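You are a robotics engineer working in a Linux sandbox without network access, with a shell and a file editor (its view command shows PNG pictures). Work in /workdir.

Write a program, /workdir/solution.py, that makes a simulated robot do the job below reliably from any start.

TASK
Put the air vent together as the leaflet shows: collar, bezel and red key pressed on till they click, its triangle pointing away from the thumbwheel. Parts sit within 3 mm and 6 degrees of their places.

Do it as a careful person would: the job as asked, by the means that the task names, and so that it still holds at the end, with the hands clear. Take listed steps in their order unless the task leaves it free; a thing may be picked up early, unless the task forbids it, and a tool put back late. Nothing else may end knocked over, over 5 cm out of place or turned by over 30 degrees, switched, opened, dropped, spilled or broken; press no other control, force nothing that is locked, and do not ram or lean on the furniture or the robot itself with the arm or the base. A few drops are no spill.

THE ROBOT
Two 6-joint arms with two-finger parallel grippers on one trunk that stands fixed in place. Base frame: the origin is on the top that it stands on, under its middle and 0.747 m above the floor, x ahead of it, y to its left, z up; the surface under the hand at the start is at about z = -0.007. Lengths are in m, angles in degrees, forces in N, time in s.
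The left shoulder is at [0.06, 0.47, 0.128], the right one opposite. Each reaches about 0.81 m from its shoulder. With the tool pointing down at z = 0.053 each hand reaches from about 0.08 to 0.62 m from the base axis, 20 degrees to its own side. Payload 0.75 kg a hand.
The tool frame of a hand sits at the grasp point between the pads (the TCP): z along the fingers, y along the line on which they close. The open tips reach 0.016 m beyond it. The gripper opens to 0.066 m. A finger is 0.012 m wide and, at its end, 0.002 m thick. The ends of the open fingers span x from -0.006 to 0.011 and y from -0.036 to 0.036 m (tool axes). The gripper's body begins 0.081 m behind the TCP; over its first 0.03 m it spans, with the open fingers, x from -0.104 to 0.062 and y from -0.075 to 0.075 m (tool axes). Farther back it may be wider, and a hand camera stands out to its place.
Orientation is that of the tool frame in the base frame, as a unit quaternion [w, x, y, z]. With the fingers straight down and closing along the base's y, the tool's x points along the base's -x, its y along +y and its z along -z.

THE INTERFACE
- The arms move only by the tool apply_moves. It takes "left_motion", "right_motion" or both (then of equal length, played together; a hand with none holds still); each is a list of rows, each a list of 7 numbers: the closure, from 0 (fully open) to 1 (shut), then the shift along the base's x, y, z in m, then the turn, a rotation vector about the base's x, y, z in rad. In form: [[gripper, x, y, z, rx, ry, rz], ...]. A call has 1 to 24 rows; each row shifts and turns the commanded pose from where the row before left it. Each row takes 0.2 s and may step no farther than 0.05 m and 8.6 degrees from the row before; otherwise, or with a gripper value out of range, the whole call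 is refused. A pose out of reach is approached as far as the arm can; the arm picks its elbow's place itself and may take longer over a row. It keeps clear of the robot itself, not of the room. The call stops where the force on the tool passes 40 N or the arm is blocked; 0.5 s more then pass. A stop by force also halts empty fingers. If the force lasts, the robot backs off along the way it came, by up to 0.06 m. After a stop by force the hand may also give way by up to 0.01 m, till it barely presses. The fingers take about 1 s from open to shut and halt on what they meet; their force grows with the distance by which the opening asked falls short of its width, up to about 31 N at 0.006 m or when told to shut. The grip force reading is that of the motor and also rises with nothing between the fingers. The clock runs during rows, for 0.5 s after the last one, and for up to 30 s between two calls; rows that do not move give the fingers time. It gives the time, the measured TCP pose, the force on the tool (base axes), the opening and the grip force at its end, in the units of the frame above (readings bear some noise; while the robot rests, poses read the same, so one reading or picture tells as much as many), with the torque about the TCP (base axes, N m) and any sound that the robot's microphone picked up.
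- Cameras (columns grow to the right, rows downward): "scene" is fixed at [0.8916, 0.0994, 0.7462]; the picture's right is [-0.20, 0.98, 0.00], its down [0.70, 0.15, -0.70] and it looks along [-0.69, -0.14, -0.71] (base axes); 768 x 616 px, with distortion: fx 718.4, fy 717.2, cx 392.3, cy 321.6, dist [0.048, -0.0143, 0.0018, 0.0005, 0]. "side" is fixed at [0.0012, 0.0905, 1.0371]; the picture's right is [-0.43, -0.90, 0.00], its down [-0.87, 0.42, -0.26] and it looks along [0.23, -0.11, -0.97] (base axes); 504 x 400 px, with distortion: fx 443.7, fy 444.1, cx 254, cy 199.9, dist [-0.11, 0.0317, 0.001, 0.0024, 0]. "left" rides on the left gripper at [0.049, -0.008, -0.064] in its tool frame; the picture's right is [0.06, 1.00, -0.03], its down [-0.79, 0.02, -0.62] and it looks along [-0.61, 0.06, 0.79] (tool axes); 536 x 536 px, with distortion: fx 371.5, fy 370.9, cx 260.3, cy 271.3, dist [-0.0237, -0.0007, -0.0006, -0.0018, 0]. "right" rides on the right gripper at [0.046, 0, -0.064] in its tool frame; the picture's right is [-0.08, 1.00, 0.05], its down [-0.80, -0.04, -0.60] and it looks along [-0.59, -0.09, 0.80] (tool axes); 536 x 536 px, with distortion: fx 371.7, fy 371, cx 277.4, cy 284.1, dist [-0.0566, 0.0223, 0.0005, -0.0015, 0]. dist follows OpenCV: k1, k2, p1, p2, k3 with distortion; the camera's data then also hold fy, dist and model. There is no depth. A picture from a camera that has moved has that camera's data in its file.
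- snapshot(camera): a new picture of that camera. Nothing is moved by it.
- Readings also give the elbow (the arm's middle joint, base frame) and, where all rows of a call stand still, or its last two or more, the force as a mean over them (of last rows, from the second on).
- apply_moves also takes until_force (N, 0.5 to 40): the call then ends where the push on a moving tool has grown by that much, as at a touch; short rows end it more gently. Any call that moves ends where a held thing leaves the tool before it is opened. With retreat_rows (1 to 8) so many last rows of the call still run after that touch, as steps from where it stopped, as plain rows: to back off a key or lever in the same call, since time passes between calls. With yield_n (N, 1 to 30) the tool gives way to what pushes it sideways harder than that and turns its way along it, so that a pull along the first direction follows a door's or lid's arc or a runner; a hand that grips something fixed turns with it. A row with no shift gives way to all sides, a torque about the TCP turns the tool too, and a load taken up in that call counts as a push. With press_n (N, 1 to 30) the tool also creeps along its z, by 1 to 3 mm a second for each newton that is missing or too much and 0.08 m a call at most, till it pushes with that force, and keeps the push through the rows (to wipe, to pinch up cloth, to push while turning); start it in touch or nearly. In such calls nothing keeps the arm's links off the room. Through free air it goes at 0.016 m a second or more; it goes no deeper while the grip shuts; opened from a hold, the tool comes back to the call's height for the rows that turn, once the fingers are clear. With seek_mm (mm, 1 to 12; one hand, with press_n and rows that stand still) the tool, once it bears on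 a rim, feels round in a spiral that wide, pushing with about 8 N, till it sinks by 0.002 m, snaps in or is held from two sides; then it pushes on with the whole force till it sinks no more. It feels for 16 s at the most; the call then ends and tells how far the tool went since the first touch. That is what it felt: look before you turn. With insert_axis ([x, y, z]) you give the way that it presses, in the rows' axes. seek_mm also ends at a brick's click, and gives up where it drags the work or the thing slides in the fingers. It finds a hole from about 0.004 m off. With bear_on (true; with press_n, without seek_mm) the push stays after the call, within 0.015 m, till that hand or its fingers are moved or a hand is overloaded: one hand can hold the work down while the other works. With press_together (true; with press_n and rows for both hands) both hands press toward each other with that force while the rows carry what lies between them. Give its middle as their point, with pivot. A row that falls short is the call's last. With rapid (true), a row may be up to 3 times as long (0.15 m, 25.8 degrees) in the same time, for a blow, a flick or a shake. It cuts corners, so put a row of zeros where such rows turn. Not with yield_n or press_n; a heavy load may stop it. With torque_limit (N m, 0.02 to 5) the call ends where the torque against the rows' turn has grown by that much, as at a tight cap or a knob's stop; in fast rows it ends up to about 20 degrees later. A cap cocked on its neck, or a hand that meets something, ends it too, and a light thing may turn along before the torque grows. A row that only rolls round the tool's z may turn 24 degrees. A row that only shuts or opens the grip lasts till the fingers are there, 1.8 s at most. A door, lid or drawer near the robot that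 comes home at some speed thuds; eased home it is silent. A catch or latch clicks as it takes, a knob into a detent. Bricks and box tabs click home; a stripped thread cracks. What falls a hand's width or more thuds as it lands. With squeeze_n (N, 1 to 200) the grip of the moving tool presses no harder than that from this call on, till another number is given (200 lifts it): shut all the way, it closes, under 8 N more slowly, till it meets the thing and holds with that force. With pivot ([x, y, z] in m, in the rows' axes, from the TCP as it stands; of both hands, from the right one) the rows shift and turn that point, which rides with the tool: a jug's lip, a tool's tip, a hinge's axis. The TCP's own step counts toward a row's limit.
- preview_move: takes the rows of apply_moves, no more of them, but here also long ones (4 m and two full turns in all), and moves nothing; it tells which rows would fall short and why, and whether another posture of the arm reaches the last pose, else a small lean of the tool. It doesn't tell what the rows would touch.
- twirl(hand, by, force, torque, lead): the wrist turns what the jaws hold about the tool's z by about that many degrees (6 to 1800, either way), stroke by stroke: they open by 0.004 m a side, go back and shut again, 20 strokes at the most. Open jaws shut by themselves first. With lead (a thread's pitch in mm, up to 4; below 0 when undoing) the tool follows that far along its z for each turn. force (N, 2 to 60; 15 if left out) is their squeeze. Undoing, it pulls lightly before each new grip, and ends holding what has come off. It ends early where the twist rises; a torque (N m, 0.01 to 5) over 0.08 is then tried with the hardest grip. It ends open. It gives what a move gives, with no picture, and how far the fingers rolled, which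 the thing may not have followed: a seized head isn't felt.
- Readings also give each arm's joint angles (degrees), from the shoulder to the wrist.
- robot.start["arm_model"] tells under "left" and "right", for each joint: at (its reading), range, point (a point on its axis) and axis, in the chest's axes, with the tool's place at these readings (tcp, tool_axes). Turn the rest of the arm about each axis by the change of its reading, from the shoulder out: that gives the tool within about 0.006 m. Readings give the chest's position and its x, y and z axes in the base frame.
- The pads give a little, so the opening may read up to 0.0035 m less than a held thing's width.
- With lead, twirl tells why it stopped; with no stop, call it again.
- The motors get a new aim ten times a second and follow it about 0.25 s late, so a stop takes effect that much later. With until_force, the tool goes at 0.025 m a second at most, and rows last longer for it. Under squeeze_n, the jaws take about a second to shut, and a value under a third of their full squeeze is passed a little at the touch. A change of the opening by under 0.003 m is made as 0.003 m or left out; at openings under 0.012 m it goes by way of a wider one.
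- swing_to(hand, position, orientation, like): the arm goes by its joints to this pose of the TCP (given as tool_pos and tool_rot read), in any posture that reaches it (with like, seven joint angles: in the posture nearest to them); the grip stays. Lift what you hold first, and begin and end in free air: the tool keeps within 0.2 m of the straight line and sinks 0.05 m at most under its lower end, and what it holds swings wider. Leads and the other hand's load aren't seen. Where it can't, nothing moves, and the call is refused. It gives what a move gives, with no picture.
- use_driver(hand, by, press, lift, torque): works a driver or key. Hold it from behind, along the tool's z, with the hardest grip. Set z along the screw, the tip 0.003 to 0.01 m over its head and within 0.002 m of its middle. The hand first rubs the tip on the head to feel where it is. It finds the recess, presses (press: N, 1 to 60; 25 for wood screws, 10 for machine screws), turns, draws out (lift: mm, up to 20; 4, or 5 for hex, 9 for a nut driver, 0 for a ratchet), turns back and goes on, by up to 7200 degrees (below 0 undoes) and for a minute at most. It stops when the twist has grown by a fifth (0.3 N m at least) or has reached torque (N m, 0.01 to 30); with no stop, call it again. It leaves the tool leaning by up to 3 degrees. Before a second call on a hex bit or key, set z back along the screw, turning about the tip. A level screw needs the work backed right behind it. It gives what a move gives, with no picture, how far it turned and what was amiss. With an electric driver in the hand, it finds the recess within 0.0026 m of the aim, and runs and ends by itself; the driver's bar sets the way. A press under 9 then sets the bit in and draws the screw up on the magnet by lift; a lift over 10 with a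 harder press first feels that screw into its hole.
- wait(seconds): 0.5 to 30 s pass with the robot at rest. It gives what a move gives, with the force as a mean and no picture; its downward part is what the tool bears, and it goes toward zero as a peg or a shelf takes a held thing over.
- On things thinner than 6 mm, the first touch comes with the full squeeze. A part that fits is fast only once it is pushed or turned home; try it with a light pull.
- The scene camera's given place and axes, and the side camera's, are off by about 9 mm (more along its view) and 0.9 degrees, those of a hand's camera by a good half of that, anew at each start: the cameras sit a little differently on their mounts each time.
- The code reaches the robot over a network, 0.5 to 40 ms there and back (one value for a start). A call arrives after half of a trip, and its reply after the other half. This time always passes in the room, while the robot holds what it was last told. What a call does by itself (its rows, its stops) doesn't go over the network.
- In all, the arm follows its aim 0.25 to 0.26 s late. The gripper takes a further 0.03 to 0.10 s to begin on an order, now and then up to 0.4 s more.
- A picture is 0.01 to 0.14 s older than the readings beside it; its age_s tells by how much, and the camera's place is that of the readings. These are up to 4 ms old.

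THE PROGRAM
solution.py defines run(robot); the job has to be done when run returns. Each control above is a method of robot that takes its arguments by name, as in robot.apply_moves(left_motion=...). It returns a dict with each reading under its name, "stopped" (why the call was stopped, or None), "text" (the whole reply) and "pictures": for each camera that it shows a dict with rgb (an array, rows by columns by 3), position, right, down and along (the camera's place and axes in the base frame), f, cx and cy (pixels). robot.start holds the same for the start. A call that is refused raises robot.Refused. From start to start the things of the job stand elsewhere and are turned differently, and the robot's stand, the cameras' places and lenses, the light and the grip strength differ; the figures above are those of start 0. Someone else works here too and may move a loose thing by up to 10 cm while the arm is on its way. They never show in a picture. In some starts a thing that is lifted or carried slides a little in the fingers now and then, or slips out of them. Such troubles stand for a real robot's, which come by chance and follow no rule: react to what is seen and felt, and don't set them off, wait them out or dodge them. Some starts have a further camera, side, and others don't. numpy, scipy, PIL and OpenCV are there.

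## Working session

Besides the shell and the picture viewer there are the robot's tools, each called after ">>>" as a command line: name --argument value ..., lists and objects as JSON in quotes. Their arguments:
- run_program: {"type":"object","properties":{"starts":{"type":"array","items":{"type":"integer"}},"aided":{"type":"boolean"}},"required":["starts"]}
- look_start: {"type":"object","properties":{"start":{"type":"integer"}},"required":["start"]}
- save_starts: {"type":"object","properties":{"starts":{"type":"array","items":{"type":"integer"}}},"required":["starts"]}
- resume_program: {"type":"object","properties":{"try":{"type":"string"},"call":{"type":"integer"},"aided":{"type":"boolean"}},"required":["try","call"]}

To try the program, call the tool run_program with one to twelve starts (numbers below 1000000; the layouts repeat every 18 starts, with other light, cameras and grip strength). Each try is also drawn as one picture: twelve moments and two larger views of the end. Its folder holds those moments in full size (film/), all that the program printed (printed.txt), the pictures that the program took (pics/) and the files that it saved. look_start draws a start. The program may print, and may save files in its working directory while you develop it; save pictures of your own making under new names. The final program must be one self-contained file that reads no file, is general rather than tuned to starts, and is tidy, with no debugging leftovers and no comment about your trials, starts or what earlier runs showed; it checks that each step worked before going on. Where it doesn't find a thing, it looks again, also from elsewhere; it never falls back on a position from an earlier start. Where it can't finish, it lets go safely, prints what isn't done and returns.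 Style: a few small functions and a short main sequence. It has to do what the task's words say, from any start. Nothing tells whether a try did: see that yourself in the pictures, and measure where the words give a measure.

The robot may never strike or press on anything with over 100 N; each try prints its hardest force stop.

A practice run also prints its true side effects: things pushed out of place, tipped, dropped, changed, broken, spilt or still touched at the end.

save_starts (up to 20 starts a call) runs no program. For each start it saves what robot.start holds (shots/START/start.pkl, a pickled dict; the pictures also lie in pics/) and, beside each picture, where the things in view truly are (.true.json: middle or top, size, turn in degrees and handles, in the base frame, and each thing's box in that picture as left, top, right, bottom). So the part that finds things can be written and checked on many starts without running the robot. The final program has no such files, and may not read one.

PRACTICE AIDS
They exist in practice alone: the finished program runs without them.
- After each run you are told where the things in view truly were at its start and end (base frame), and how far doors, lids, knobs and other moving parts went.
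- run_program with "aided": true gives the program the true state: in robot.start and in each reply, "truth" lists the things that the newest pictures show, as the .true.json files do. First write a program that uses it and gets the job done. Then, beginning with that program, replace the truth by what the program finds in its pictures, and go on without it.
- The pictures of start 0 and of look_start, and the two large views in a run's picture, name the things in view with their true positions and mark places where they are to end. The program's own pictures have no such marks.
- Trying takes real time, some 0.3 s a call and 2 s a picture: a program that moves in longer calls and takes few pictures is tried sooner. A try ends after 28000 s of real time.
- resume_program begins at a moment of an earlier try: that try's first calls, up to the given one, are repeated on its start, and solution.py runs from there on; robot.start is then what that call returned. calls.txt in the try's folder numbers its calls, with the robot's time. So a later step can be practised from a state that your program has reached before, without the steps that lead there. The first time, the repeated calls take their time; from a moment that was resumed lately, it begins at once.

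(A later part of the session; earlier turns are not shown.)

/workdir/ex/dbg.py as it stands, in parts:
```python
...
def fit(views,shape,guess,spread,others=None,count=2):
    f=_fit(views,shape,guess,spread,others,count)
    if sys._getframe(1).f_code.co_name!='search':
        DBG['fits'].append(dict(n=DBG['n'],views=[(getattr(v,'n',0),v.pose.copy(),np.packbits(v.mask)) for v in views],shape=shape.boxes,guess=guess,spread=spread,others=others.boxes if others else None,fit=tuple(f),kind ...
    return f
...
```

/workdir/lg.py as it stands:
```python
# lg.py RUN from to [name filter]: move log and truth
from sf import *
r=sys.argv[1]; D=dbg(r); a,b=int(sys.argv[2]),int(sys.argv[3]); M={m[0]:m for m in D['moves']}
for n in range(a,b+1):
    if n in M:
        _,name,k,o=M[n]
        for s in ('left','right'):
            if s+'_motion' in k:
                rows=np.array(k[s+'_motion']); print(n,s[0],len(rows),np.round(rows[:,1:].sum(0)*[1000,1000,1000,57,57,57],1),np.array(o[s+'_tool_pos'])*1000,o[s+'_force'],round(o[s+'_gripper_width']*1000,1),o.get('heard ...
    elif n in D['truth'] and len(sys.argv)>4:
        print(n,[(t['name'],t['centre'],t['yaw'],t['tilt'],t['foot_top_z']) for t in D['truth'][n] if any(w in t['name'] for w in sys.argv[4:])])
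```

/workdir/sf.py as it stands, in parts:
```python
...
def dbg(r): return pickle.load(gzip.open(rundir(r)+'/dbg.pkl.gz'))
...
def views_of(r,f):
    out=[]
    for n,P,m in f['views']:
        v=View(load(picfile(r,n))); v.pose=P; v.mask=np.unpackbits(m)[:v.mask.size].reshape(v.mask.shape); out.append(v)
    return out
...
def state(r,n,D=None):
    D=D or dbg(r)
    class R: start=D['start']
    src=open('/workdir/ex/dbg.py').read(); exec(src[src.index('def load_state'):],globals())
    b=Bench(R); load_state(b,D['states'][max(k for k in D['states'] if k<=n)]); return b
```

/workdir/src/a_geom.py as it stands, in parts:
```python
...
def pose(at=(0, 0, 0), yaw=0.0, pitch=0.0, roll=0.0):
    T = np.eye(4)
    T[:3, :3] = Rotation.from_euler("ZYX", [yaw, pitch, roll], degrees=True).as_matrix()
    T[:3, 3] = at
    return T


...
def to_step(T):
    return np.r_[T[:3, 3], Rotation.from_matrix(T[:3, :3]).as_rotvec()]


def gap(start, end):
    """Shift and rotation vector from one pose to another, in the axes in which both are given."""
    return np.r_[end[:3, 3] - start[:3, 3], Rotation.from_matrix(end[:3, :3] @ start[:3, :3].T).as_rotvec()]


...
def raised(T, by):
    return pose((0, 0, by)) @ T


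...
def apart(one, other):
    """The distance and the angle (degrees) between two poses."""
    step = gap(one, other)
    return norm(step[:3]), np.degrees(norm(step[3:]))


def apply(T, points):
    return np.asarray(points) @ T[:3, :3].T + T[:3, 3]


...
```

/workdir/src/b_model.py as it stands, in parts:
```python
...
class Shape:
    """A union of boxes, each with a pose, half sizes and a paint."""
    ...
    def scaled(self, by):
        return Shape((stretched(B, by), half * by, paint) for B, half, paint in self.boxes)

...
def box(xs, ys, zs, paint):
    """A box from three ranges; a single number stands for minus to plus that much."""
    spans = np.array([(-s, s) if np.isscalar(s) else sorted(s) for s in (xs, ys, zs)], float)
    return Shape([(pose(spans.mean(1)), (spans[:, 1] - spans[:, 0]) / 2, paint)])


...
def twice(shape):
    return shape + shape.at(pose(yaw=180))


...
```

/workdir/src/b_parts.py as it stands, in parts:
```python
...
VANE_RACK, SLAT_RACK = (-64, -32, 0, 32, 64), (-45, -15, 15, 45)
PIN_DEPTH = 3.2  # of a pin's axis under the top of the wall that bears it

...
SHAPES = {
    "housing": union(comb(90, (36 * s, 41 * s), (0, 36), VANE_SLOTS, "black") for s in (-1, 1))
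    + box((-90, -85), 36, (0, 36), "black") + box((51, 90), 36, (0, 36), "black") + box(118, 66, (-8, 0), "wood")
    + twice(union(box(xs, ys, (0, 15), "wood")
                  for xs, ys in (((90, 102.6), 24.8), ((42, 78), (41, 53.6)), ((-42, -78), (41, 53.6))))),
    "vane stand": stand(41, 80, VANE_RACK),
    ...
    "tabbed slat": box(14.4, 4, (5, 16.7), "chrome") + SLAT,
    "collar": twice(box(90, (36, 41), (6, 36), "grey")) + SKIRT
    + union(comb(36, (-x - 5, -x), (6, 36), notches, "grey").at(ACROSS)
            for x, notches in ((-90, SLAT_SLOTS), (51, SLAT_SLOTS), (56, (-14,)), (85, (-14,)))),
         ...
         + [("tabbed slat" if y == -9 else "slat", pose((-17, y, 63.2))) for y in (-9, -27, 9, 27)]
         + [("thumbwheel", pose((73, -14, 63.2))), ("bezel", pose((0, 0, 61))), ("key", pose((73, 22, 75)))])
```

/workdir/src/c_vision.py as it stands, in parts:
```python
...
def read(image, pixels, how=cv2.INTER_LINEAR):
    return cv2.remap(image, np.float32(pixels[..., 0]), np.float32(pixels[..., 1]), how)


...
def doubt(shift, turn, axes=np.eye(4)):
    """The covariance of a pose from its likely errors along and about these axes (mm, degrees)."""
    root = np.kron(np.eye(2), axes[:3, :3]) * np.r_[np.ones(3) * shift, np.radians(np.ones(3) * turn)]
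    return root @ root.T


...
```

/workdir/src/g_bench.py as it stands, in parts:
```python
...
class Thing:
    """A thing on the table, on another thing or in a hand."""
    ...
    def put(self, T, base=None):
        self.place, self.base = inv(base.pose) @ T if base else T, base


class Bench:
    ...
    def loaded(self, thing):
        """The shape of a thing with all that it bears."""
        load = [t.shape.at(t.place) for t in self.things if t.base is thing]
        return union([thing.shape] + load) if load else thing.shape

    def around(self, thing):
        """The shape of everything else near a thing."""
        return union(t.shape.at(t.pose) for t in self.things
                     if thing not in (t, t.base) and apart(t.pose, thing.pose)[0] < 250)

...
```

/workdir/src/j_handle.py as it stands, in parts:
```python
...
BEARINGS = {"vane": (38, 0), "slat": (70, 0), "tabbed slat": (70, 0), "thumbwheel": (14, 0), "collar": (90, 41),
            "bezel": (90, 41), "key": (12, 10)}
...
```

```bash
cd /workdir && cat > mf.py <<'E'
from sf import *
for d in sorted(glob.glob(f'runs/{sys.argv[1]}*')):
    r=os.path.basename(d); D=dbg(r)
    for n,who,kind,m,e,s in D['misfit']:
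        if m>float(sys.argv[2]) and (len(sys.argv)<4 or any(w in kind for w in sys.argv[3:])): print(r[9:],n,who[0],kind[:6],'%.1f'%m,' '.join('%5.1f'%x for x in e),'%.2f'%s)
E
python3 mf.py 015 3.3 slat vane; python3 hl.py 015_start139 945 977 long | cut -c1-150
```

```text
139 700 p slat 4.8  -2.3  -0.6   3.1  -0.1   0.9  -0.1 0.80
139 747 p slat 4.7  -1.9   1.1   3.5   0.0   0.5  -0.2 0.81
139 792 p slat 4.4  -1.2   1.1   2.0   0.3  -1.7   0.0 0.83
139 800 c slat 3.6  -1.8   1.6  -2.6   2.3  -0.1  -0.1 0.87
139 856 p slat 5.0  -2.5   0.1   3.5   0.3  -0.6  -0.1 0.80
139 906 p slat 3.5  -2.2  -0.1   2.4  -0.3   0.1  -0.8 0.81
139 914 c slat 3.7  -1.4   1.8  -2.7   1.8   0.2  -0.0 0.83
139 976 c slat 5.3  -1.7   2.3  -3.9   1.4  -0.5  -0.1 0.80
30 107 p vane 11.6   3.5  -0.1   9.6  -0.9  -2.3   0.3 0.57
30 376 p vane 4.7   1.2  -1.5   4.1  -0.2  -0.3   0.5 0.66
30 564 p tabbed 3.8  -1.5   0.5   2.3   0.0   0.9  -0.1 0.83
30 572 c tabbed 8.0   0.8  -4.5  -3.9   2.8  -0.3   1.7 0.68
30 697 p slat 5.6  -2.5   0.5   3.8   0.1   1.0   0.0 0.85
30 802 p slat 4.5  -2.1   0.6   1.9  -0.1   1.7   0.2 0.86
30 870 p slat 5.0  -1.2   1.1   2.7   0.2   1.7  -0.0 0.87
30 911 p slat 4.7  -1.5   1.5   3.7   0.2   0.5   0.3 0.87
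30 960 p slat 3.5  -1.3   1.5   1.5   0.1   1.3   0.4 0.86
35 278 p vane 5.3   1.5   1.3   4.5  -0.6   0.4  -0.5 0.54
35 305 p vane 5.2   1.3   0.6   4.7   0.2   0.3  -0.5 0.56
35 338 p vane 3.5   0.9   0.7   3.0  -0.1  -0.4   0.3 0.61
35 941 p tabbed 6.8  -2.5   1.2   4.7   0.2  -1.2  -0.0 0.74
35 1121 p slat 4.3  -2.0   0.9   2.5   0.1   0.9   0.2 0.78
35 1191 p slat 3.3  -2.2   1.4   1.8   0.2   0.1  -0.2 0.78
37 94 p vane 3.6   2.3  -0.2   2.1  -0.1   0.9   0.2 0.70
37 155 p vane 4.1   1.6  -0.4   3.1  -0.0  -0.9  -0.1 0.57
79 168 p vane 3.5   1.3   0.8   3.1   0.0  -0.1   0.1 0.62
945 r   3.3  31.3  90.7 |   2.5   2.4   0.7   0.3  -0.5   0.4 | F 4 1 5 w2.9  
946 r   2.8  30.6  90.6 |   2.0   1.7   0.6   0.2  -0.4   0.3 | F 7 1 3 w2.9  
947 r   1.4  30.8  90.0 |   0.6   1.9   0.0   0.3  -0.0   0.1 | F -0 3 4 w2.9  
948 r   1.6  29.3  89.9 |   0.8   0.4  -0.1  -0.1  -0.1  -0.2 | F 11 -3 0 w2.7  
949 r   1.5  28.9  89.9 |   0.7   0.1  -0.1  -0.2  -0.0  -0.5 | F 4 -0 2 w2.7  
950 r   3.1  29.7  83.3 |   0.7   0.8  -1.7   0.0  -0.6  -0.3 | F -9 7 2 w2.9  
951 r   6.1  29.9  77.1 |   2.8   1.0  -3.1  -0.0  -1.0  -0.2 | F -7 6 1 w2.7  
952 r   5.8  29.9  77.5 |   2.5   1.1  -2.7  -0.0  -0.5  -0.3 | F -5 5 0 w2.9  
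953 r   5.7  29.9  77.6 |   2.4   1.1  -2.6   0.0  -0.5  -0.1 | F 10 -1 -3 w2.9  
954 r   5.7  29.9  77.6 |   2.4   1.1  -2.6   0.0  -0.5  -0.1 | F 14 -4 -4 w2.9  
955 r   3.7  29.7  80.7 |   0.4   0.9   0.5  -0.1  -0.2  -0.0 | F 15 -4 -4 w2.7  
956 r   3.7  29.2  80.7 |   0.3   0.4   0.5  -0.5  -0.1  -0.3 | F -1 4 5 w2.7  
957 r   4.0  29.9  78.2 |  -0.3   0.9   1.4  -0.2   0.4  -0.3 | F -1 5 6 w2.9  
958 r   4.6  29.9  76.6 |  -0.2   1.0   3.8  -0.2   0.5  -0.5 | F 1 5 8 w2.9  
959 r   4.6  30.0  76.4 |  -0.3   1.1   3.5   0.1   0.6  -0.3 | F 13 -2 9 w2.9  
960 r   4.7  29.9  76.4 |  -0.2   1.0   3.5   0.1   0.4  -0.3 | F 13 -2 9 w2.9  
961 r   4.7  29.8  76.4 |  -0.2   1.0   3.6   0.0   0.5  -0.2 | F 18 -4 9 w2.9  
962 r   4.9  29.9  76.0 |  -0.0   1.0   3.2   0.5   0.3  -0.0 | F 17 -4 9 w2.9  
963 r   5.5  29.8  74.7 |   0.6   0.9   1.8   0.3   0.1  -0.1 | F 13 -2 12 w2.7  
964 r   6.0  29.8  73.7 |   1.1   0.9   0.9   0.2  -0.2  -0.2 | F 21 -7 10 w2.9  
965 r   6.5  29.5  73.7 | rows 1 | F 16 -7 -1 w2.7  
966 true ([-21.0, 9.0, 64.0], 0, 0) ([-21.0, -30.0, 64.0], 0, 0) ([-21.0, 27.0, 65.0], 0, 1)
968 fit slat -18.9  29.3  67.9  -0.3  -1.2   0.2 0.75 moved  -0.4   0.1  -0.8  -0.4  -1.0   0.2 #154 misfit 2.9
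969 r   2.2  24.8  74.0 | rows 2 | F 3 -2 1 w11.7  
970 r  -0.7  20.9  76.8 |  -2.9  -3.9  -2.3  -0.2   0.3   0.4 | F 2 -1 -6 w11.7  
971 r  -1.2  21.2  81.0 |  -3.3  -3.6  -3.1  -0.4  -0.1   0.2 | F -1 1 -7 w11.7  
972 r  -0.1  23.1  86.1 |  -2.3  -1.7  -3.0  -0.3  -0.1   0.1 | F -2 0 -7 w11.7  
973 r   1.6  24.2  92.3 |  -0.5  -0.5  -1.8  -0.4  -0.2  -0.0 | F -2 0 -7 w11.7  
974 true ([-21.0, 8.0, 64.0], 0, 0) ([-21.0, -30.0, 64.0], 0, 0) ([-21.0, 28.0, 64.0], 0, 0)
976 fit slat -19.7  30.9  62.9   1.4  -0.5  -0.1 0.80 moved  -1.7   2.3  -3.9   1.4  -0.5  -0.1 #157 misfit 5.3
977 l -176.5 -40.1 224.1 | rows 1 | F -5 -0 -5 w66.0  
```

```bash
cd /workdir && cat > t.py <<'E'
from sf import *
r='015_start30'; D=dbg(r); M={m[0]:m for m in D['moves']}
for n in (1168,1170,1171,1200): 
    if n in M: print(n,M[n][3]['left_joint angles'],M[n][3]['left_tool_pos'],[l for l in M[n][3]['text'].split('\n') if 'reach' in l])
b=state(r,1170,D); print(np.degrees(b.arms[0].chain.ranges).T, np.degrees(b.arms[0].offsets))
mx=np.zeros((2,7))
for d in sorted(glob.glob('runs/01[25]*')):
    D=dbg(os.path.basename(d)); J=np.array([m[3][s+'_joint angles'] for m in D['moves'] for s in ('left','right') if 'out of reach' not in m[3]['text']]); print(d,J.min(0),J.max(0))
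    print('   tilts',{t['name'][:6]:sorted({u['tilt'] for u in D['truth'][max(D['truth'])] if u['name']==t['name']}) for t in D['truth'][max(D['truth'])] if t['name'][-4:] in('slat','vane')})
E
python3 t.py; python3 lg.py 015_start35 1272 1274; python3 lg.py 015_start79 772 774; python3 sf.py 015_start35 | grep -A1 -B4 "^[0-9]* 111 "
```

```text
1168 [112.1, -16.7, 0.0, 156.6, -48.0, 55.2, 130.8] [0.1151, 0.2817, 0.0453] []
1170 [111.8, -14.4, 0.0, 156.8, -49.8, 52.9, 132.5] [0.1144, 0.278, 0.0376] []
1171 [111.8, -14.4, 0.0, 156.8, -49.8, 52.9, 132.5] [0.1144, 0.2781, 0.0376] ["left hand out of reach, approached as far as the arm can: row 1 (row 1: the arm would meet the robot's body; short by 0.006 m and 0.0 degrees)"]
1200 [114.1, -16.6, 0.0, 156.7, -47.6, 56.1, 132.1] [0.1109, 0.2836, 0.0452] ["left hand out of reach, approached as far as the arm can: row 1 (row 1: the arm would meet the robot's body; short by 0.006 m and 0.0 degrees)"]
[[-175. -104.    2. -175. -105. -175.]
 [ 175.   70.  178.  175.  126.  175.]] [-0.92 -0.31  0.11  2.95 -0.21 -3.47]
runs/012_start120 [  18.5  -25.1    0.    47.9  -36.1   47.8 -111.2] [ 92.5  41.3   0.  140.   33.3 113.2 151.6]
   tilts {'short ': [0], 'long s': [0, 60], 'tabbed': [0]}
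runs/012_start139 [  13.5  -27.6    0.    42.   -36.5   41.8 -114.4] [ 92.3  48.3   0.  136.8  37.1 113.1 138.6]
   tilts {'short ': [0], 'long s': [0], 'tabbed': [0]}
runs/012_start159 [  26.   -38.7    0.    41.6  -86.    37.8 -104.9] [ 95.4  47.    0.  140.2  32.9 112.8 140.4]
   tilts {'short ': [0], 'long s': [0], 'tabbed': [3]}
runs/012_start18 [  24.9  -27.6    0.    41.2  -32.3   50.7 -135.8] [ 91.9  54.3   0.  130.4  34.2 115.6 119.8]
   tilts {'short ': [0], 'long s': [0], 'tabbed': [81]}
runs/012_start37 [  24.1  -31.9    0.    53.6  -67.1   37.1 -102.1] [ 98.8  35.2   0.  144.9  38.  114.7 114.4]
   tilts {'short ': [0], 'long s': [0], 'tabbed': [0]}
runs/012_start58 [   0.2  -31.3    0.    47.3 -102.4   37.4 -152.5] [ 94.5  38.5   0.  147.4  41.4 114.1 114.6]
   tilts {'short ': [0], 'long s': [0], 'tabbed': [45]}
runs/012_start79 [  25.7  -38.2    0.    41.6  -34.9   48.3 -143.7] [ 96.2  46.1   0.  136.2  35.2 113.4 111.7]
   tilts {'short ': [0], 'long s': [0, 1], 'tabbed': [0]}
runs/012_start99 [  24.8  -32.2    0.    47.3  -78.1   35.9 -147.5] [ 94.5  52.1   0.  142.8  35.7 113.4 140.4]
   tilts {'short ': [0], 'long s': [0], 'tabbed': [0]}
runs/015_start139 [  25.5  -31.     0.    42.1  -36.5   43.9 -142.3] [ 94.2  43.6   0.  144.3  33.6 121.4 149.2]
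   tilts {'short ': [0], 'long s': [0], 'tabbed': [0]}
runs/015_start29 [  14.   -29.3    0.    40.1  -36.3   48.3 -139.3] [113.6  47.5   0.  140.1  35.3 117.  112.1]
   tilts {'short ': [0], 'long s': [0], 'tabbed': [0]}
runs/015_start30 [  21.2  -30.7    0.    33.6  -51.5   47.3 -136. ] [114.1  54.9   0.  157.6  33.4 116.3 158.8]
   tilts {'long s': [0], 'tabbed': [45]}
runs/015_start35 [   0.2  -36.9    0.    41.2  -37.5   23.  -139.1] [ 92.6  46.6   0.  148.4  33.9 115.4 146.4]
   tilts {'short ': [0], 'long s': [0], 'tabbed': [0]}
runs/015_start37 [  20.5  -37.     0.    53.8  -67.5   37.  -102.1] [111.6  37.2   0.  144.4  37.6 118.5 114.3]
   tilts {'short ': [0, 1], 'long s': [0], 'tabbed': [0]}
runs/015_start79 [  22.7  -43.4    0.    41.1  -35.5   44.6 -144.1] [ 96.5  49.7   0.  149.1  35.1 119.4 163.1]
   tilts {'short ': [0], 'long s': [0], 'tabbed': [45]}
1272 r 1 [-3.2 -0.9 -1.1 -0.1  0.7  0.2] [ 341.5 -295.2   18.9] [3.9, 3.9, -0.6] 15.6  
1273 r 1 [-1.6 -0.8 -2.8  0.1 -0.1 -0.2] [ 340.6 -295.6   17.3] [4.8, 3.0, 1.6] 15.6  
1274 r 2 [0. 0. 0. 0. 0. 0.] [ 340.4 -295.6   17. ] [6.3, 3.5, 3.5] 6.7  
772 r 1 [-0.1 -0.5  0.3 -0.1 -0.   0. ] [ 574.4 -254.5   15.2] [22.5, 9.2, -2.5] 15.6  
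773 r 1 [ 3.1  1.4  5.9  0.3 -0.7 -0. ] [ 574.4 -254.5   15.3] [0.7, 1.2, -7.0] 15.6  
774 r 2 [0. 0. 0. 0. 0. 0.] [ 574.5 -254.5   15.6] [1.0, 0.7, 0.2] 6.6  
24 99 [97, 98, 99] vane 0.69 152 [-0.39  0.08 -0.54  0.03  0.74  0.56]
25 107 [106]  0.89 493 [-0.03 -1.01 -0.21 -0.18  0.34 -0.12]
26 107 [107]  0.70 587 [ 0.01  0.04 -0.04  0.04  0.08  0.02]
27 107 [105, 106, 107] vane 0.70 220 [ 1.12 -0.07  0.04 -0.12 -0.04  0.29]
28 111 [111] vane 0.41 89 [-0.19 -0.22  0.28  0.06 -0.01  0.55]
29 124 [124] vane 0.51 93 [ 0.49  0.32  0.04 -0.05  0.   -0.26]
```

```bash
cd /workdir && python3 - <<'E'
p='src/b_parts.py'; s=open(p).read()
s=s.replace('PIN_DEPTH = 3.2','PIN_DEPTH = 3.3')
s=s.replace('twice(box(90, (36, 41), (6, 36), "grey"))','twice(box(90, (36, 41), (5, 36), "grey"))').replace('(-x - 5, -x), (6, 36)','(-x - 5, -x), (5, 36)')
s=s.replace('(6, 14)','(5, 14)')
s=s.replace('30.4','31').replace('63.2','63.7').replace('(0, 0, 61)','(0, 0, 62.2)').replace('(73, 22, 75)','(73, 22, 76.3)').replace('32.8','32.7')
open(p,'w').write(s)
E
cat > t.py <<'E'
from sf import *
out=[]
for r in sys.argv[1:]:
    D=dbg(r)
    for n,who,kind,m,e,s in D['misfit']:
        if who!='carry': continue
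        f=[x for x in D['fits'] if x['n']==n and x['kind']][0]; b=state(r,n-5,D); V=views_of(r,f)
        others=Shape(f['others']); part=Thing(kind,b.scale,base=b.housing); part.put(f['guess'],b.housing)
        if kind not in ('vane',): part.put(raised(f['guess'],{'bezel':1.2,'key':1.3}.get(kind,0.5)),b.housing)
        b.things=[t for t in b.things if not(t.kind==kind and apart(t.pose,part.pose)[0]<12)]
        for t in b.things:
            if t.base is b.housing and t.kind!='vane': t.place=raised(t.place,{'bezel':1.2}.get(t.kind,0.55)); t.shape=SHAPES[t.kind].scaled(b.scale)
        b.things.append(part); seat=part.pose; sp=doubt((1.5,1.5,2.5),2); row=[]
        def go(V):
            g=fit(V,part.shape,seat,sp,b.around(part)); P=np.array([(x,y,0) for x in (-1,1) for y in (-1,1)])*[*BEARINGS[kind],0]; d=apply(inv(seat)@g.pose,P)-P
            row.append('y%5.1f z%5.1f %5.1f s%.2f'%(d[:,1].mean(),d[:,2].min(),d[:,2].max(),g.score))
        go(V); go(V[1:])
        g=fit(V[:1],b.loaded(b.housing),b.housing.pose,doubt(2.5,.5),b.around(b.housing)); V[0].pose=b.housing.pose@inv(g.pose)@V[0].pose; go(V)
        print(r[9:],n,kind[:6].ljust(6),' | '.join(row),'%.2f'%g.score,flush=True)
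E
python3 t.py 015_start139 015_start30 > v/a.txt & python3 t.py 015_start35 015_start79; wait; cat v/a.txt
```

```text
35 107 vane   y -0.1 z  0.0   0.1 s0.70 | y  0.2 z -0.1   0.1 s0.80 | y -0.5 z -0.1   0.2 s0.71 0.63
35 183 vane   y  0.4 z  0.0   0.0 s0.69 | y -0.1 z -0.5  -0.3 s0.81 | y  0.4 z -0.1   0.3 s0.70 0.65
35 243 vane   y -0.2 z  0.0   0.3 s0.73 | y -0.5 z -0.0   0.3 s0.84 | y  0.2 z -0.4  -0.1 s0.73 0.63
35 346 vane   y -0.6 z -0.2   1.0 s0.56 | y -0.0 z  0.1   1.5 s0.73 | y  0.4 z -0.2   2.6 s0.54 0.51
35 407 vane   y -0.5 z  0.3   0.3 s0.70 | y -0.3 z -0.1  -0.0 s0.85 | y -0.0 z -0.3  -0.1 s0.72 0.62
35 470 vane   y -0.1 z -0.2  -0.0 s0.72 | y -0.4 z -0.4  -0.2 s0.81 | y -0.1 z -0.2  -0.0 s0.71 0.61
35 523 vane   y -1.0 z  0.1   0.1 s0.70 | y -0.7 z  0.3   0.6 s0.80 | y -0.9 z -0.0   0.3 s0.71 0.54
35 585 vane   y -0.1 z  0.2   0.2 s0.70 | y  0.0 z -0.1   0.4 s0.84 | y  0.4 z -0.1  -0.0 s0.71 0.54
35 853 collar y -0.9 z  0.6   0.9 s0.73 | y -0.4 z -0.9   1.3 s0.74 | y -0.2 z -1.0   1.1 s0.73 0.63
35 993 tabbed y  0.3 z -1.3  -1.1 s0.79 | y  0.0 z -0.9   0.1 s0.79 | y  0.1 z -1.1  -0.4 s0.80 0.69
35 1064 slat   y -0.1 z -0.7   0.5 s0.84 | y -0.4 z  0.9   0.9 s0.86 | y  0.2 z -0.4  -0.4 s0.85 0.69
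35 1129 slat   y  0.3 z -1.2  -1.0 s0.83 | y -0.4 z  0.0   0.7 s0.80 | y  0.1 z -0.6  -0.5 s0.83 0.62
35 1199 slat   y  0.2 z -1.9  -1.6 s0.82 | y -0.9 z -1.0   1.5 s0.81 | y -0.1 z -1.5  -0.6 s0.82 0.65
35 1257 thumbw y  0.9 z -1.8  -1.6 s0.69 | y  0.9 z -1.8  -1.6 s0.69 | y  0.9 z -1.8  -1.6 s0.69 0.63
35 1435 bezel  y -1.0 z  0.1   1.1 s0.66 | y -0.3 z -0.8   0.0 s0.69 | y -0.3 z -0.7   0.1 s0.68 0.65
35 1525 key    y  0.4 z -0.3   0.4 s0.81 | y  0.2 z  0.1   0.3 s0.82 | y  0.6 z -0.7  -0.1 s0.85 0.68
79 116 vane   y  0.2 z -0.2   0.2 s0.65 | y  0.1 z -0.5   0.3 s0.65 | y -0.1 z -0.4   0.1 s0.64 0.79
79 176 vane   y  1.1 z  0.2   0.3 s0.76 | y  0.4 z -0.4  -0.3 s0.76 | y -0.1 z -0.9  -0.8 s0.75 0.64
79 237 vane   y  0.1 z -1.2  -0.4 s0.69 | y  1.0 z -0.1   0.1 s0.69 | y -0.2 z -1.3  -0.7 s0.68 0.66
79 295 vane   y  0.7 z -0.2   0.5 s0.71 | y  0.6 z -0.2   0.0 s0.72 | y  0.1 z -0.8  -0.1 s0.69 0.63
79 363 vane   y  0.8 z -0.2   0.4 s0.72 | y  0.1 z -0.8  -0.2 s0.82 | y  0.1 z -0.8  -0.3 s0.73 0.62
79 425 collar y -0.7 z  0.5   0.8 s0.69 | y -0.4 z -0.3   0.7 s0.70 | y -0.2 z -0.2   0.0 s0.70 0.55
79 510 tabbed y -0.2 z  0.2   0.4 s0.84 | y  0.1 z  0.1   0.2 s0.81 | y  0.0 z -0.1  -0.0 s0.85 0.65
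79 566 slat   y -0.2 z  0.5   0.9 s0.88 | y -0.3 z -0.0   1.6 s0.84 | y  0.2 z  0.1   0.1 s0.89 0.65
79 625 slat   y -0.5 z  0.0   0.4 s0.85 | y -1.1 z  0.5   1.4 s0.82 | y  0.0 z -0.7  -0.5 s0.85 0.67
79 687 slat   y  0.1 z -0.8  -0.4 s0.85 | y -1.2 z  0.5   1.7 s0.82 | y -0.0 z -0.5  -0.5 s0.85 0.64
79 756 thumbw y  0.1 z -1.3  -0.8 s0.55 | y  1.0 z -1.8  -1.6 s0.60 | y -0.1 z -1.5  -0.7 s0.58 0.57
79 948 bezel  y  0.5 z  2.3  10.7 s0.56 | y  1.2 z  2.8   8.8 s0.59 | y  1.3 z  2.4   9.1 s0.58 0.58
139 104 vane   y -0.8 z -0.5   0.8 s0.68 | y -0.6 z -0.3   0.5 s0.82 | y -0.4 z -0.4   0.3 s0.68 0.57
139 158 vane   y -0.8 z -1.0   0.8 s0.68 | y -0.1 z -1.0  -0.2 s0.69 | y  0.1 z -1.3   0.1 s0.68 0.61
139 217 vane   y -0.8 z -1.1   0.6 s0.69 | y -0.1 z -0.9   0.0 s0.70 | y -0.1 z -1.0   0.1 s0.69 0.58
139 273 vane   y -0.9 z -0.1   0.9 s0.68 | y -0.3 z -0.2   0.2 s0.74 | y -0.1 z -0.5   0.4 s0.70 0.53
139 321 vane   y -0.5 z  0.0   0.5 s0.61 | y -0.0 z -0.4  -0.1 s0.76 | y -0.1 z -0.4   0.3 s0.63 0.50
139 387 collar y -2.7 z  3.1   6.7 s0.80 | y -2.0 z  3.2   5.3 s0.84 | y -1.3 z  2.7   4.2 s0.74 0.47
139 545 collar y -1.1 z  0.5   2.5 s0.79 | y -0.7 z -0.7   1.6 s0.82 | y -0.4 z -0.2   1.4 s0.77 0.58
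139 640 tabbed y  1.2 z -2.7  -2.6 s0.75 | y  0.2 z -0.3  -0.1 s0.83 | y  0.4 z -0.9  -0.6 s0.77 0.66
139 800 slat   y  1.6 z -3.2  -2.8 s0.86 | y -0.4 z -0.1   0.8 s0.88 | y  0.9 z -1.9  -0.2 s0.86 0.59
139 914 slat   y  1.8 z -3.4  -2.9 s0.84 | y  0.1 z -0.3   0.5 s0.84 | y  0.8 z -1.7   0.3 s0.84 0.62
139 976 slat   y  2.4 z -4.8  -4.1 s0.83 | y  0.2 z -0.1   0.0 s0.87 | y  0.7 z -1.3  -0.5 s0.83 0.65
30 151 vane   y  0.2 z -0.8  -0.5 s0.60 | y -0.6 z -0.3   0.1 s0.71 | y  0.1 z -0.5  -0.4 s0.64 0.71
30 207 vane   y  0.2 z -0.7  -0.6 s0.66 | y -0.6 z -0.2   0.0 s0.73 | y  0.1 z -0.6  -0.5 s0.66 0.67
30 274 vane   y -0.6 z -0.7  -0.1 s0.64 | y -0.8 z -0.6  -0.2 s0.73 | y -0.2 z -1.1  -0.3 s0.64 0.60
30 337 vane   y  1.4 z -1.2  -1.0 s0.70 | y -0.4 z  0.3   0.3 s0.81 | y  0.1 z  0.0   0.2 s0.70 0.62
30 413 vane   y -0.4 z -0.3  -0.1 s0.69 | y -0.8 z -0.4  -0.2 s0.79 | y  0.3 z -0.8  -0.7 s0.69 0.48
30 479 collar y -0.9 z  0.6   1.0 s0.74 | y -0.3 z -0.3   0.2 s0.76 | y -0.3 z -0.2   0.7 s0.75 0.61
30 572 tabbed y -4.6 z -4.7  -3.6 s0.68 | y -4.9 z -3.5  -3.4 s0.71 | y -5.0 z -3.6  -2.5 s0.69 0.44
30 645 tabbed y -0.3 z -0.4   0.5 s0.81 | y -0.4 z -0.5   0.5 s0.80 | y  0.1 z -0.9  -0.7 s0.80 0.65
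30 739 slat   y  0.4 z -1.6  -1.1 s0.90 | y -0.5 z -0.2  -0.1 s0.89 | y  0.5 z -1.5  -1.4 s0.90 0.52
30 810 slat   y  0.1 z  0.6   0.9 s0.87 | y  0.2 z  0.2   0.8 s0.88 | y  0.3 z  0.1   0.6 s0.87 0.56
30 969 slat   y  1.5 z -2.9  -2.5 s0.87 | y  0.2 z  0.0   0.2 s0.90 | y  0.4 z -1.0   0.5 s0.87 0.55
30 1071 thumbw y  0.0 z -2.3  -2.2 s0.51 | y -0.0 z -1.8  -1.8 s0.71 | y -1.4 z -0.4  -0.3 s0.51 0.51
30 1137 bezel  y -0.7 z -0.4   0.2 s0.77 | y -0.1 z -1.2  -0.4 s0.81 | y -0.0 z -1.2  -0.6 s0.78 0.60
```

```bash
cd /workdir && cat > t.py <<'E'
from sf import *
for r in sys.argv[1:]:
    D=dbg(r); F=[x for x in D['fits'] if x['kind'] and len(x['views'])>1]
    for n,who,kind,m,e,s in D['misfit']:
        if who!='carry': continue
        i=[x['n'] for x in F].index(n); f=F[i-2]; b=state(r,f['n']-5,D); V=views_of(r,f)
        if f['kind']!=kind: continue
        part=Thing(kind,b.scale); part.put(f['guess'])
        b.things=[t for t in b.things if not(t.kind==kind and apart(t.pose,F[i]['guess'])[0]<12)]
        for t in b.things:
            if t.base is b.housing and t.kind!='vane': t.place=raised(t.place,{'bezel':1.2}.get(t.kind,0.55)); t.shape=SHAPES[t.kind].scaled(b.scale)
        b.things.append(part); row=[]; R=F[i]['guess'][:3,:3]
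        def go(V,sp):
            g=fit(V,part.shape,f['guess'],sp,b.around(part)); d=gap(f['guess'],g.pose); row.append('%4.1f %4.1f %4.1f y%4.1f'%(*(R.T@d[:3]),d[5]*57))
        go(V,f['spread']); go(V[1:],f['spread']+doubt(1.2,.3))
        g=fit(V[:1],b.loaded(b.housing),b.housing.pose,doubt(2.5,.5),b.around(b.housing)); V[0].pose=b.housing.pose@inv(g.pose)@V[0].pose; go(V,f['spread']+doubt(1.2,.3))
        print(r[9:],f['n'],kind[:6].ljust(6),' | '.join(row),'%.2f'%g.score,flush=True)
E
python3 t.py 015_start139 > v/a.txt & python3 t.py 015_start35 015_start30; wait; cat v/a.txt
```

```text
35 74 vane   -0.2  0.1  1.0 y-0.3 | -0.2  0.4  0.6 y-0.2 | -0.2  0.1  1.1 y-0.5 0.68
35 146 vane   -1.0 -0.3  0.8 y-1.2 | -1.0 -0.4  0.8 y-0.2 | -1.2 -0.5  0.8 y-0.5 0.73
35 206 vane   -0.9 -0.2 -0.4 y 0.4 | -0.7  0.3 -0.8 y-0.1 | -0.4  0.3 -0.6 y 0.3 0.81
35 313 vane    0.1 -0.1 -0.7 y-0.8 | -0.5 -0.0  0.4 y-0.0 | -0.7 -0.5  0.2 y-0.1 0.64
35 372 vane   -0.6 -0.1  0.2 y 0.3 | -0.3  0.6 -0.3 y-0.1 | -0.2  0.4 -0.3 y-0.0 0.75
35 434 vane    2.3  0.2 -1.1 y-0.8 |  1.9  1.0 -0.7 y-0.0 |  1.6  0.3 -1.0 y-0.4 0.62
35 491 vane   -0.5 -0.2  0.9 y 0.1 | -0.7 -0.2  0.9 y 0.3 | -0.3  0.1  0.7 y-0.2 0.58
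35 544 vane   -0.5 -0.0  0.8 y 0.2 | -0.3  0.6  0.4 y-0.1 | -0.7 -0.0  0.8 y 0.2 0.60
35 801 collar  0.3 -1.1 -1.4 y-0.2 |  0.3 -0.5 -2.1 y-0.5 |  0.2 -1.1 -1.3 y-0.1 0.70
35 951 tabbed  0.2  0.0  0.1 y-0.1 | -0.1 -0.4  1.0 y-0.1 |  0.4  0.1  0.0 y 0.0 0.68
35 1022 slat    0.2 -0.1 -1.3 y-0.1 |  0.3 -0.4 -0.9 y 0.1 |  0.6 -0.0 -1.6 y-0.1 0.66
35 1085 slat    0.9 -0.1 -0.4 y-0.1 |  0.6 -0.7  0.5 y-0.0 |  1.2 -0.4 -0.0 y-0.3 0.63
35 1156 slat    0.4  0.1 -2.1 y-0.3 | -0.3 -0.6 -1.1 y-0.3 |  0.2 -0.1 -1.9 y-0.2 0.54
35 1221 thumbw  0.0 -1.3 -0.0 y 0.2 |  0.2 -1.2 -0.1 y 0.2 |  0.5 -0.3 -0.6 y 0.5 0.67
35 1396 bezel  -0.0  0.0 -0.7 y-0.1 |  0.5  0.5 -1.3 y-0.1 |  0.3  0.4 -1.1 y 0.0 0.72
35 1484 key     0.1  0.5  0.3 y 0.3 |  0.4  0.3  1.2 y 0.3 |  0.7  0.6 -0.7 y 0.2 0.73
30 115 vane    0.2  0.1  0.5 y 0.1 |  0.1  0.3  1.0 y 0.0 | -0.6 -0.1  1.5 y 0.1 0.79
30 174 vane    0.1  0.2  0.3 y-0.1 | -0.1  0.1  0.4 y-0.0 | -0.5 -0.1  0.5 y-0.1 0.64
30 233 vane   -0.4  0.0  0.3 y-0.1 | -0.4  0.1  0.3 y 0.0 | -0.7 -0.3  0.5 y 0.0 0.61
30 297 vane   -0.3  0.1 -0.3 y 0.1 | -0.5 -0.0 -0.2 y 0.0 | -0.6 -0.2 -0.2 y 0.1 0.62
30 384 vane    0.0  0.1 -0.1 y-0.1 | -0.1 -0.1 -0.0 y-0.2 | -0.5 -0.5  0.4 y-0.0 0.60
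30 437 collar -0.6  0.4  0.2 y-0.2 | -1.1  0.0  0.2 y-0.0 | -1.3 -0.1  0.2 y 0.0 0.69
30 526 tabbed -0.1  0.0 -0.5 y 0.2 | -0.6  0.2 -0.3 y-0.1 |  0.9  1.0 -1.6 y 0.1 0.64
30 609 tabbed -0.7  0.5  4.5 y-0.4 | -2.1  0.7  4.1 y-0.1 | -1.8  1.7  3.5 y-0.3 0.66
30 705 slat   -0.0  0.2 -0.2 y 0.5 |  0.1 -0.2 -0.1 y 0.1 |  0.3  0.5 -0.4 y 0.7 0.65
30 764 slat   -0.3 -0.1 -1.1 y 0.6 |  0.3 -0.5 -0.4 y 0.2 |  0.4  0.1 -1.3 y 0.8 0.58
30 919 slat    0.9  0.0 -0.8 y 0.2 |  0.4 -0.5 -0.1 y-0.1 |  0.6 -0.3 -0.4 y 0.0 0.51
30 1030 thumbw  0.4  0.6  0.7 y-0.1 |  0.4  0.6  0.7 y 0.1 |  1.0  0.9  0.1 y-0.0 0.54
30 1096 bezel  -0.7 -0.3  0.0 y 0.1 |  0.5 -0.6 -0.2 y-0.3 | -0.7 -0.4  0.1 y 0.1 0.52
139 76 vane   -0.5  0.1 -3.7 y 0.2 | -0.7  0.0 -3.8 y 0.1 | -0.4  0.6 -4.0 y 0.1 0.62
139 124 vane   -1.2 -0.5  0.5 y 0.0 | -1.1  0.4  0.2 y-0.0 | -1.2  0.9  0.1 y 0.3 0.68
139 178 vane   -1.3 -0.3 -3.6 y-0.1 | -1.3  0.9 -4.5 y-0.1 | -1.2  0.8 -4.6 y 0.1 0.46
139 242 vane   -1.6 -0.6  1.7 y 0.1 | -1.5  0.4  1.4 y-0.2 | -1.8  0.4  1.5 y-0.1 0.51
139 297 vane   -0.2  0.9 -0.8 y-0.4 | -0.7  0.8 -0.5 y-0.3 | -0.7  0.8 -0.6 y-0.2 0.59
139 344 collar -1.3  0.4 -1.2 y 0.1 | -0.5 -0.6 -0.4 y 0.0 | -0.7 -0.9  0.0 y 0.2 0.62
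139 505 collar  1.0  0.2  0.8 y 0.1 |  1.3  0.2  0.6 y 0.0 | -0.7  1.4 -0.6 y 0.3 0.62
139 593 tabbed  1.4  0.2 -2.2 y-0.1 |  0.6 -0.4 -0.1 y-0.0 |  1.7  0.6 -2.1 y-0.1 0.72
139 757 slat    1.3 -0.2 -0.2 y 0.2 |  0.6 -0.6  0.6 y 0.3 |  1.8 -0.1  0.4 y-0.0 0.65
139 864 slat    1.3  0.1 -1.4 y 0.5 |  1.3 -0.9 -0.1 y 0.4 |  1.5 -0.4 -0.8 y 0.6 0.68
139 934 slat    3.7 -0.4 -10.2 y 0.5 | -1.5 -3.1 -6.7 y 0.8 |  2.8 -0.9 -10.7 y 0.4 0.65
```

```bash
cd /workdir && cat > sl.py <<'E'
from sf import *
for d in sorted(glob.glob(f'runs/{sys.argv[1]}*')):
    r=os.path.basename(d); D=dbg(r); out=[]; C={m[0]:m[1] for m in D['misfit']}
    for f in D['fits']:
        if f['kind'] and len(f['views'])>1 and C.get(f['n'],'place')=='place':
            g=to_step(inv(f['guess'])@f['fit'][0])*[1,1,1,57,57,57]
            if norm(g[:3])>3 or norm(g[3:])>3.5: out.append('%d%s %s %.0f,%.0f,%.0f°'%(f['n'],'e'*(f['n'] in C),f['kind'][:3],g[0],g[2],norm(g[3:])))
    print(r[4:],' | '.join(out))
E
python3 sl.py 015; python3 hl.py 015_start139 915 936 long | cut -c1-150
```

```text
start139 76 van -0,-4,1° | 178 van -1,-4,2° | 934 sla 2,-11,14°
start29 
start30 609 tab -0,5,2°
start35 
start37 385 col -5,4,0°
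start79 593 sla -0,-3,4°
915 l -379.7  37.4 264.8 | rows 15 | F -4 -6 -7 w66.0  
916 r 269.7 -21.0  52.2 | rows 16 | F -1 1 5 w15.8  
917 true ([-21.0, 8.0, 64.0], 0, 0) ([-21.0, -30.0, 64.0], 0, 0) ([244.0, -21.0, 15.0], 3, 0)
917 fit slat stand 246.3 -38.7  -9.5   0.3   0.1 -175.9 0.91 moved   0.5   0.4  -0.2   0.0  -0.0  -0.1 #148 
918 r 269.7 -20.7  46.8 |  -0.3   0.5   0.3  -0.2  -0.0  -0.0 | F -2 0 5 w15.8  
919 r 270.2 -21.3  40.0 |  -0.2   0.0  -0.6  -0.4  -0.1   0.1 | F -1 1 6 w15.8  
920 r 270.9 -21.8  35.1 |   0.2  -0.3   0.3  -0.3   0.1   0.1 | F -0 0 5 w15.8  
921 r 271.1 -22.0  30.2 |   0.2  -0.3  -0.4  -0.1   0.0  -0.0 | F -1 1 6 w15.8  
922 r 270.9 -21.6  26.5 |   0.1  -0.0   0.5  -0.1   0.0   0.1 | F -1 2 4 w15.8  
923 r 270.7 -22.2  21.3 |  -0.0  -0.6  -0.1  -0.2   0.0  -0.0 | F -1 1 6 w15.8  
924 r 270.6 -21.1  16.9 |  -0.0   0.4   0.1   0.2  -0.1  -0.1 | F -0 0 5 w15.8  
925 r 270.7 -21.2  16.5 | rows 2 | F -0 0 4 w2.7  
926 r 270.4 -20.9  22.4 |  -0.3   0.3   1.0   0.3   0.2   0.0 | F -1 1 -8 w2.7  
927 r 271.0 -21.3  26.4 |   0.3  -0.1   0.3   0.3   0.2   0.0 | F -0 1 -8 w2.7  
928 r 270.4 -20.5  31.7 |  -0.3   0.8   0.7   0.3   0.2   0.1 | F -1 1 -8 w2.7  
929 r 270.1 -20.7  37.3 |  -0.6   0.6   1.5   0.0   0.1  -0.0 | F 1 -0 -6 w2.7  
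930 r   9.2  28.1 115.7 | rows 15 | F 18 -8 -5 w2.7  
931 l -175.0 -39.8 224.9 | rows 10 | F 9 3 5 w66.0  
932 true ([-21.0, 8.0, 64.0], 0, 0) ([-21.0, -30.0, 64.0], 0, 0) ([-13.0, 26.0, 98.0], 0, 22)
934 fit slat -12.2  27.6 101.8   0.5 -21.8   0.6 0.63 moved   3.7  -0.4 -10.2   0.7 -13.7   0.5 #151 
935 r   9.2  30.8 110.2 |   0.4   2.5  -3.2  -0.1  -0.3  -0.1 | F -20 8 1 w2.7  
936 r   7.9  29.3 109.4 |  -0.7   0.7  -1.7  -0.4  -0.5  -0.1 | F -18 9 0 w2.7  
```

```bash
cd /workdir && cat > tt.py <<'E'
from sf import *
for d in sorted(glob.glob(f'runs/{sys.argv[1]}*')):
    r=os.path.basename(d); D=dbg(r); out=[]; last=0
    for n in sorted(D['truth']):
        for t in D['truth'][n]:
            if t['name']=='tabbed slat' and (t['tilt']>18)!=last: last=t['tilt']>18; out.append((n,t['tilt']))
    print(r,out)
E
python3 tt.py '01[25]'; python3 hl.py 015_start79 820 850 tabbed bezel | cut -c1-130
```

```text
012_start120 []
012_start139 []
012_start159 []
012_start18 [(355, 45)]
012_start37 []
012_start58 [(771, 20)]
012_start79 []
012_start99 []
015_start139 []
015_start29 []
015_start30 [(566, 26), (599, 1), (732, 44)]
015_start35 []
015_start37 []
015_start79 [(980, 45)]
820 l -165.2 -27.1 209.9 | rows 9 | F 9 2 5 w65.5  
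821 true ([-17.0, -6.0, 62.0], -1, 0) ([5.0, 6.0, 101.0], -1, 6)
823 fit bezel   4.3   2.8  90.8  -4.6   2.7  -0.2 0.79 moved   2.2  -0.0  -1.7   0.4  -0.2  -0.4 #132 
824 r  19.1 -33.5  99.3 |   0.1  -0.0   1.6   0.2  -0.1  -0.1 | F -1 0 4 w3.7  
825 r  17.9 -33.5  93.1 |  -0.3  -0.7   0.4   0.2  -0.0  -0.3 | F -2 0 4 w3.7  
826 r  17.6 -33.6  92.3 |  -0.6  -0.8  -0.3   0.1   0.1   0.4 | F -1 -0 -1 w3.7  
827 r  18.0 -33.3  92.3 |  -0.2  -0.5  -0.4   0.0   0.0   0.2 | F -1 1 -2 w3.7  
828 r  18.3 -32.4  86.7 |   0.2   0.7   0.3   0.0  -0.2  -0.1 | F -1 -0 4 w3.7  
829 r  18.1 -33.4  79.1 |  -0.1  -0.6  -1.3  -0.2   0.1  -0.2 | F -11 5 2 w3.7  
830 r  17.1 -33.0  83.8 |  -1.1  -0.2   3.4  -0.0   0.3  -0.1 | F 10 -7 -3 w3.7  
831 r  18.7 -32.4  78.4 |   0.5   0.4  -2.0   0.1  -0.1  -0.2 | F -10 5 1 w3.7  
832 r  18.5 -32.4  81.9 |   0.3   0.4   1.5   0.0  -0.2  -0.0 | F 8 -5 -4 w3.7  
833 r  19.0 -32.8  78.4 |   0.8  -0.0  -2.0   0.0   0.0  -0.1 | F -1 0 -1 w3.7  
834 r  19.6 -33.7  78.6 |   1.4  -0.9  -1.8  -0.3  -0.1  -0.0 | F 4 -3 -5 w3.7  
835 r  17.5 -32.5  81.4 |  -0.7   0.4   1.0  -0.0   0.3  -0.1 | F 7 -5 -5 w3.7  
836 r  15.8 -36.2  81.2 |   0.6   0.3   0.3   0.2  -0.1  -0.2 | F 5 -2 -3 w3.7  
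837 r  15.0 -35.7  81.1 |   2.2   5.0   0.7   0.4   0.0  -0.9 | F 8 -3 -1 w3.7  
838 r  15.2 -36.2  81.0 |   2.3   4.5   0.6   0.4  -0.1  -0.8 | F -7 6 1 w3.7  
839 r  15.2 -36.7  80.8 |   2.4   4.0   0.4   0.5  -0.2  -0.6 | F -0 2 -2 w3.7  
840 r  15.2 -36.7  80.8 |   2.4   4.0   0.4   0.5  -0.2  -0.6 | F 2 1 -2 w3.7  
841 r  15.2 -36.8  80.8 |   2.3   3.9   0.4   0.5  -0.2  -0.6 | F -1 4 -1 w3.7  
842 r  15.1 -36.9  80.8 |   2.2   3.8   0.4   0.5  -0.2  -0.6 | F -3 7 -0 w3.7  
843 r  15.0 -37.0  80.8 |   2.2   3.7   0.4   0.5  -0.2  -0.6 | F -1 5 -0 w3.7  
844 r  14.9 -37.8  75.9 |   1.3   1.5   0.0   0.1  -0.1  -0.2 | F 2 3 5 w3.7  
845 r  15.2 -38.7  72.0 |   3.0   3.0   1.0  -0.1  -0.2   0.0 | F 3 3 6 w3.7  
846 r  15.1 -38.3  70.9 |   2.9   3.3  -0.1  -0.0  -0.3  -0.1 | F 17 -4 3 w3.7  
847 r  15.1 -38.3  70.9 |   2.9   3.3  -0.1  -0.1  -0.2  -0.2 | F 4 3 4 w3.7  
848 r  15.1 -38.3  70.9 |   2.9   3.3  -0.1  -0.1  -0.2  -0.2 | F 3 3 3 w3.7  
849 r  15.0 -38.3  70.9 |   2.8   3.4  -0.1   0.1  -0.2  -0.4 | F 3 4 3 w3.7  
850 r  15.0 -38.3  70.9 |   2.8   3.4  -0.1   0.1  -0.2  -0.4 | F 6 4 2 w3.7  
```

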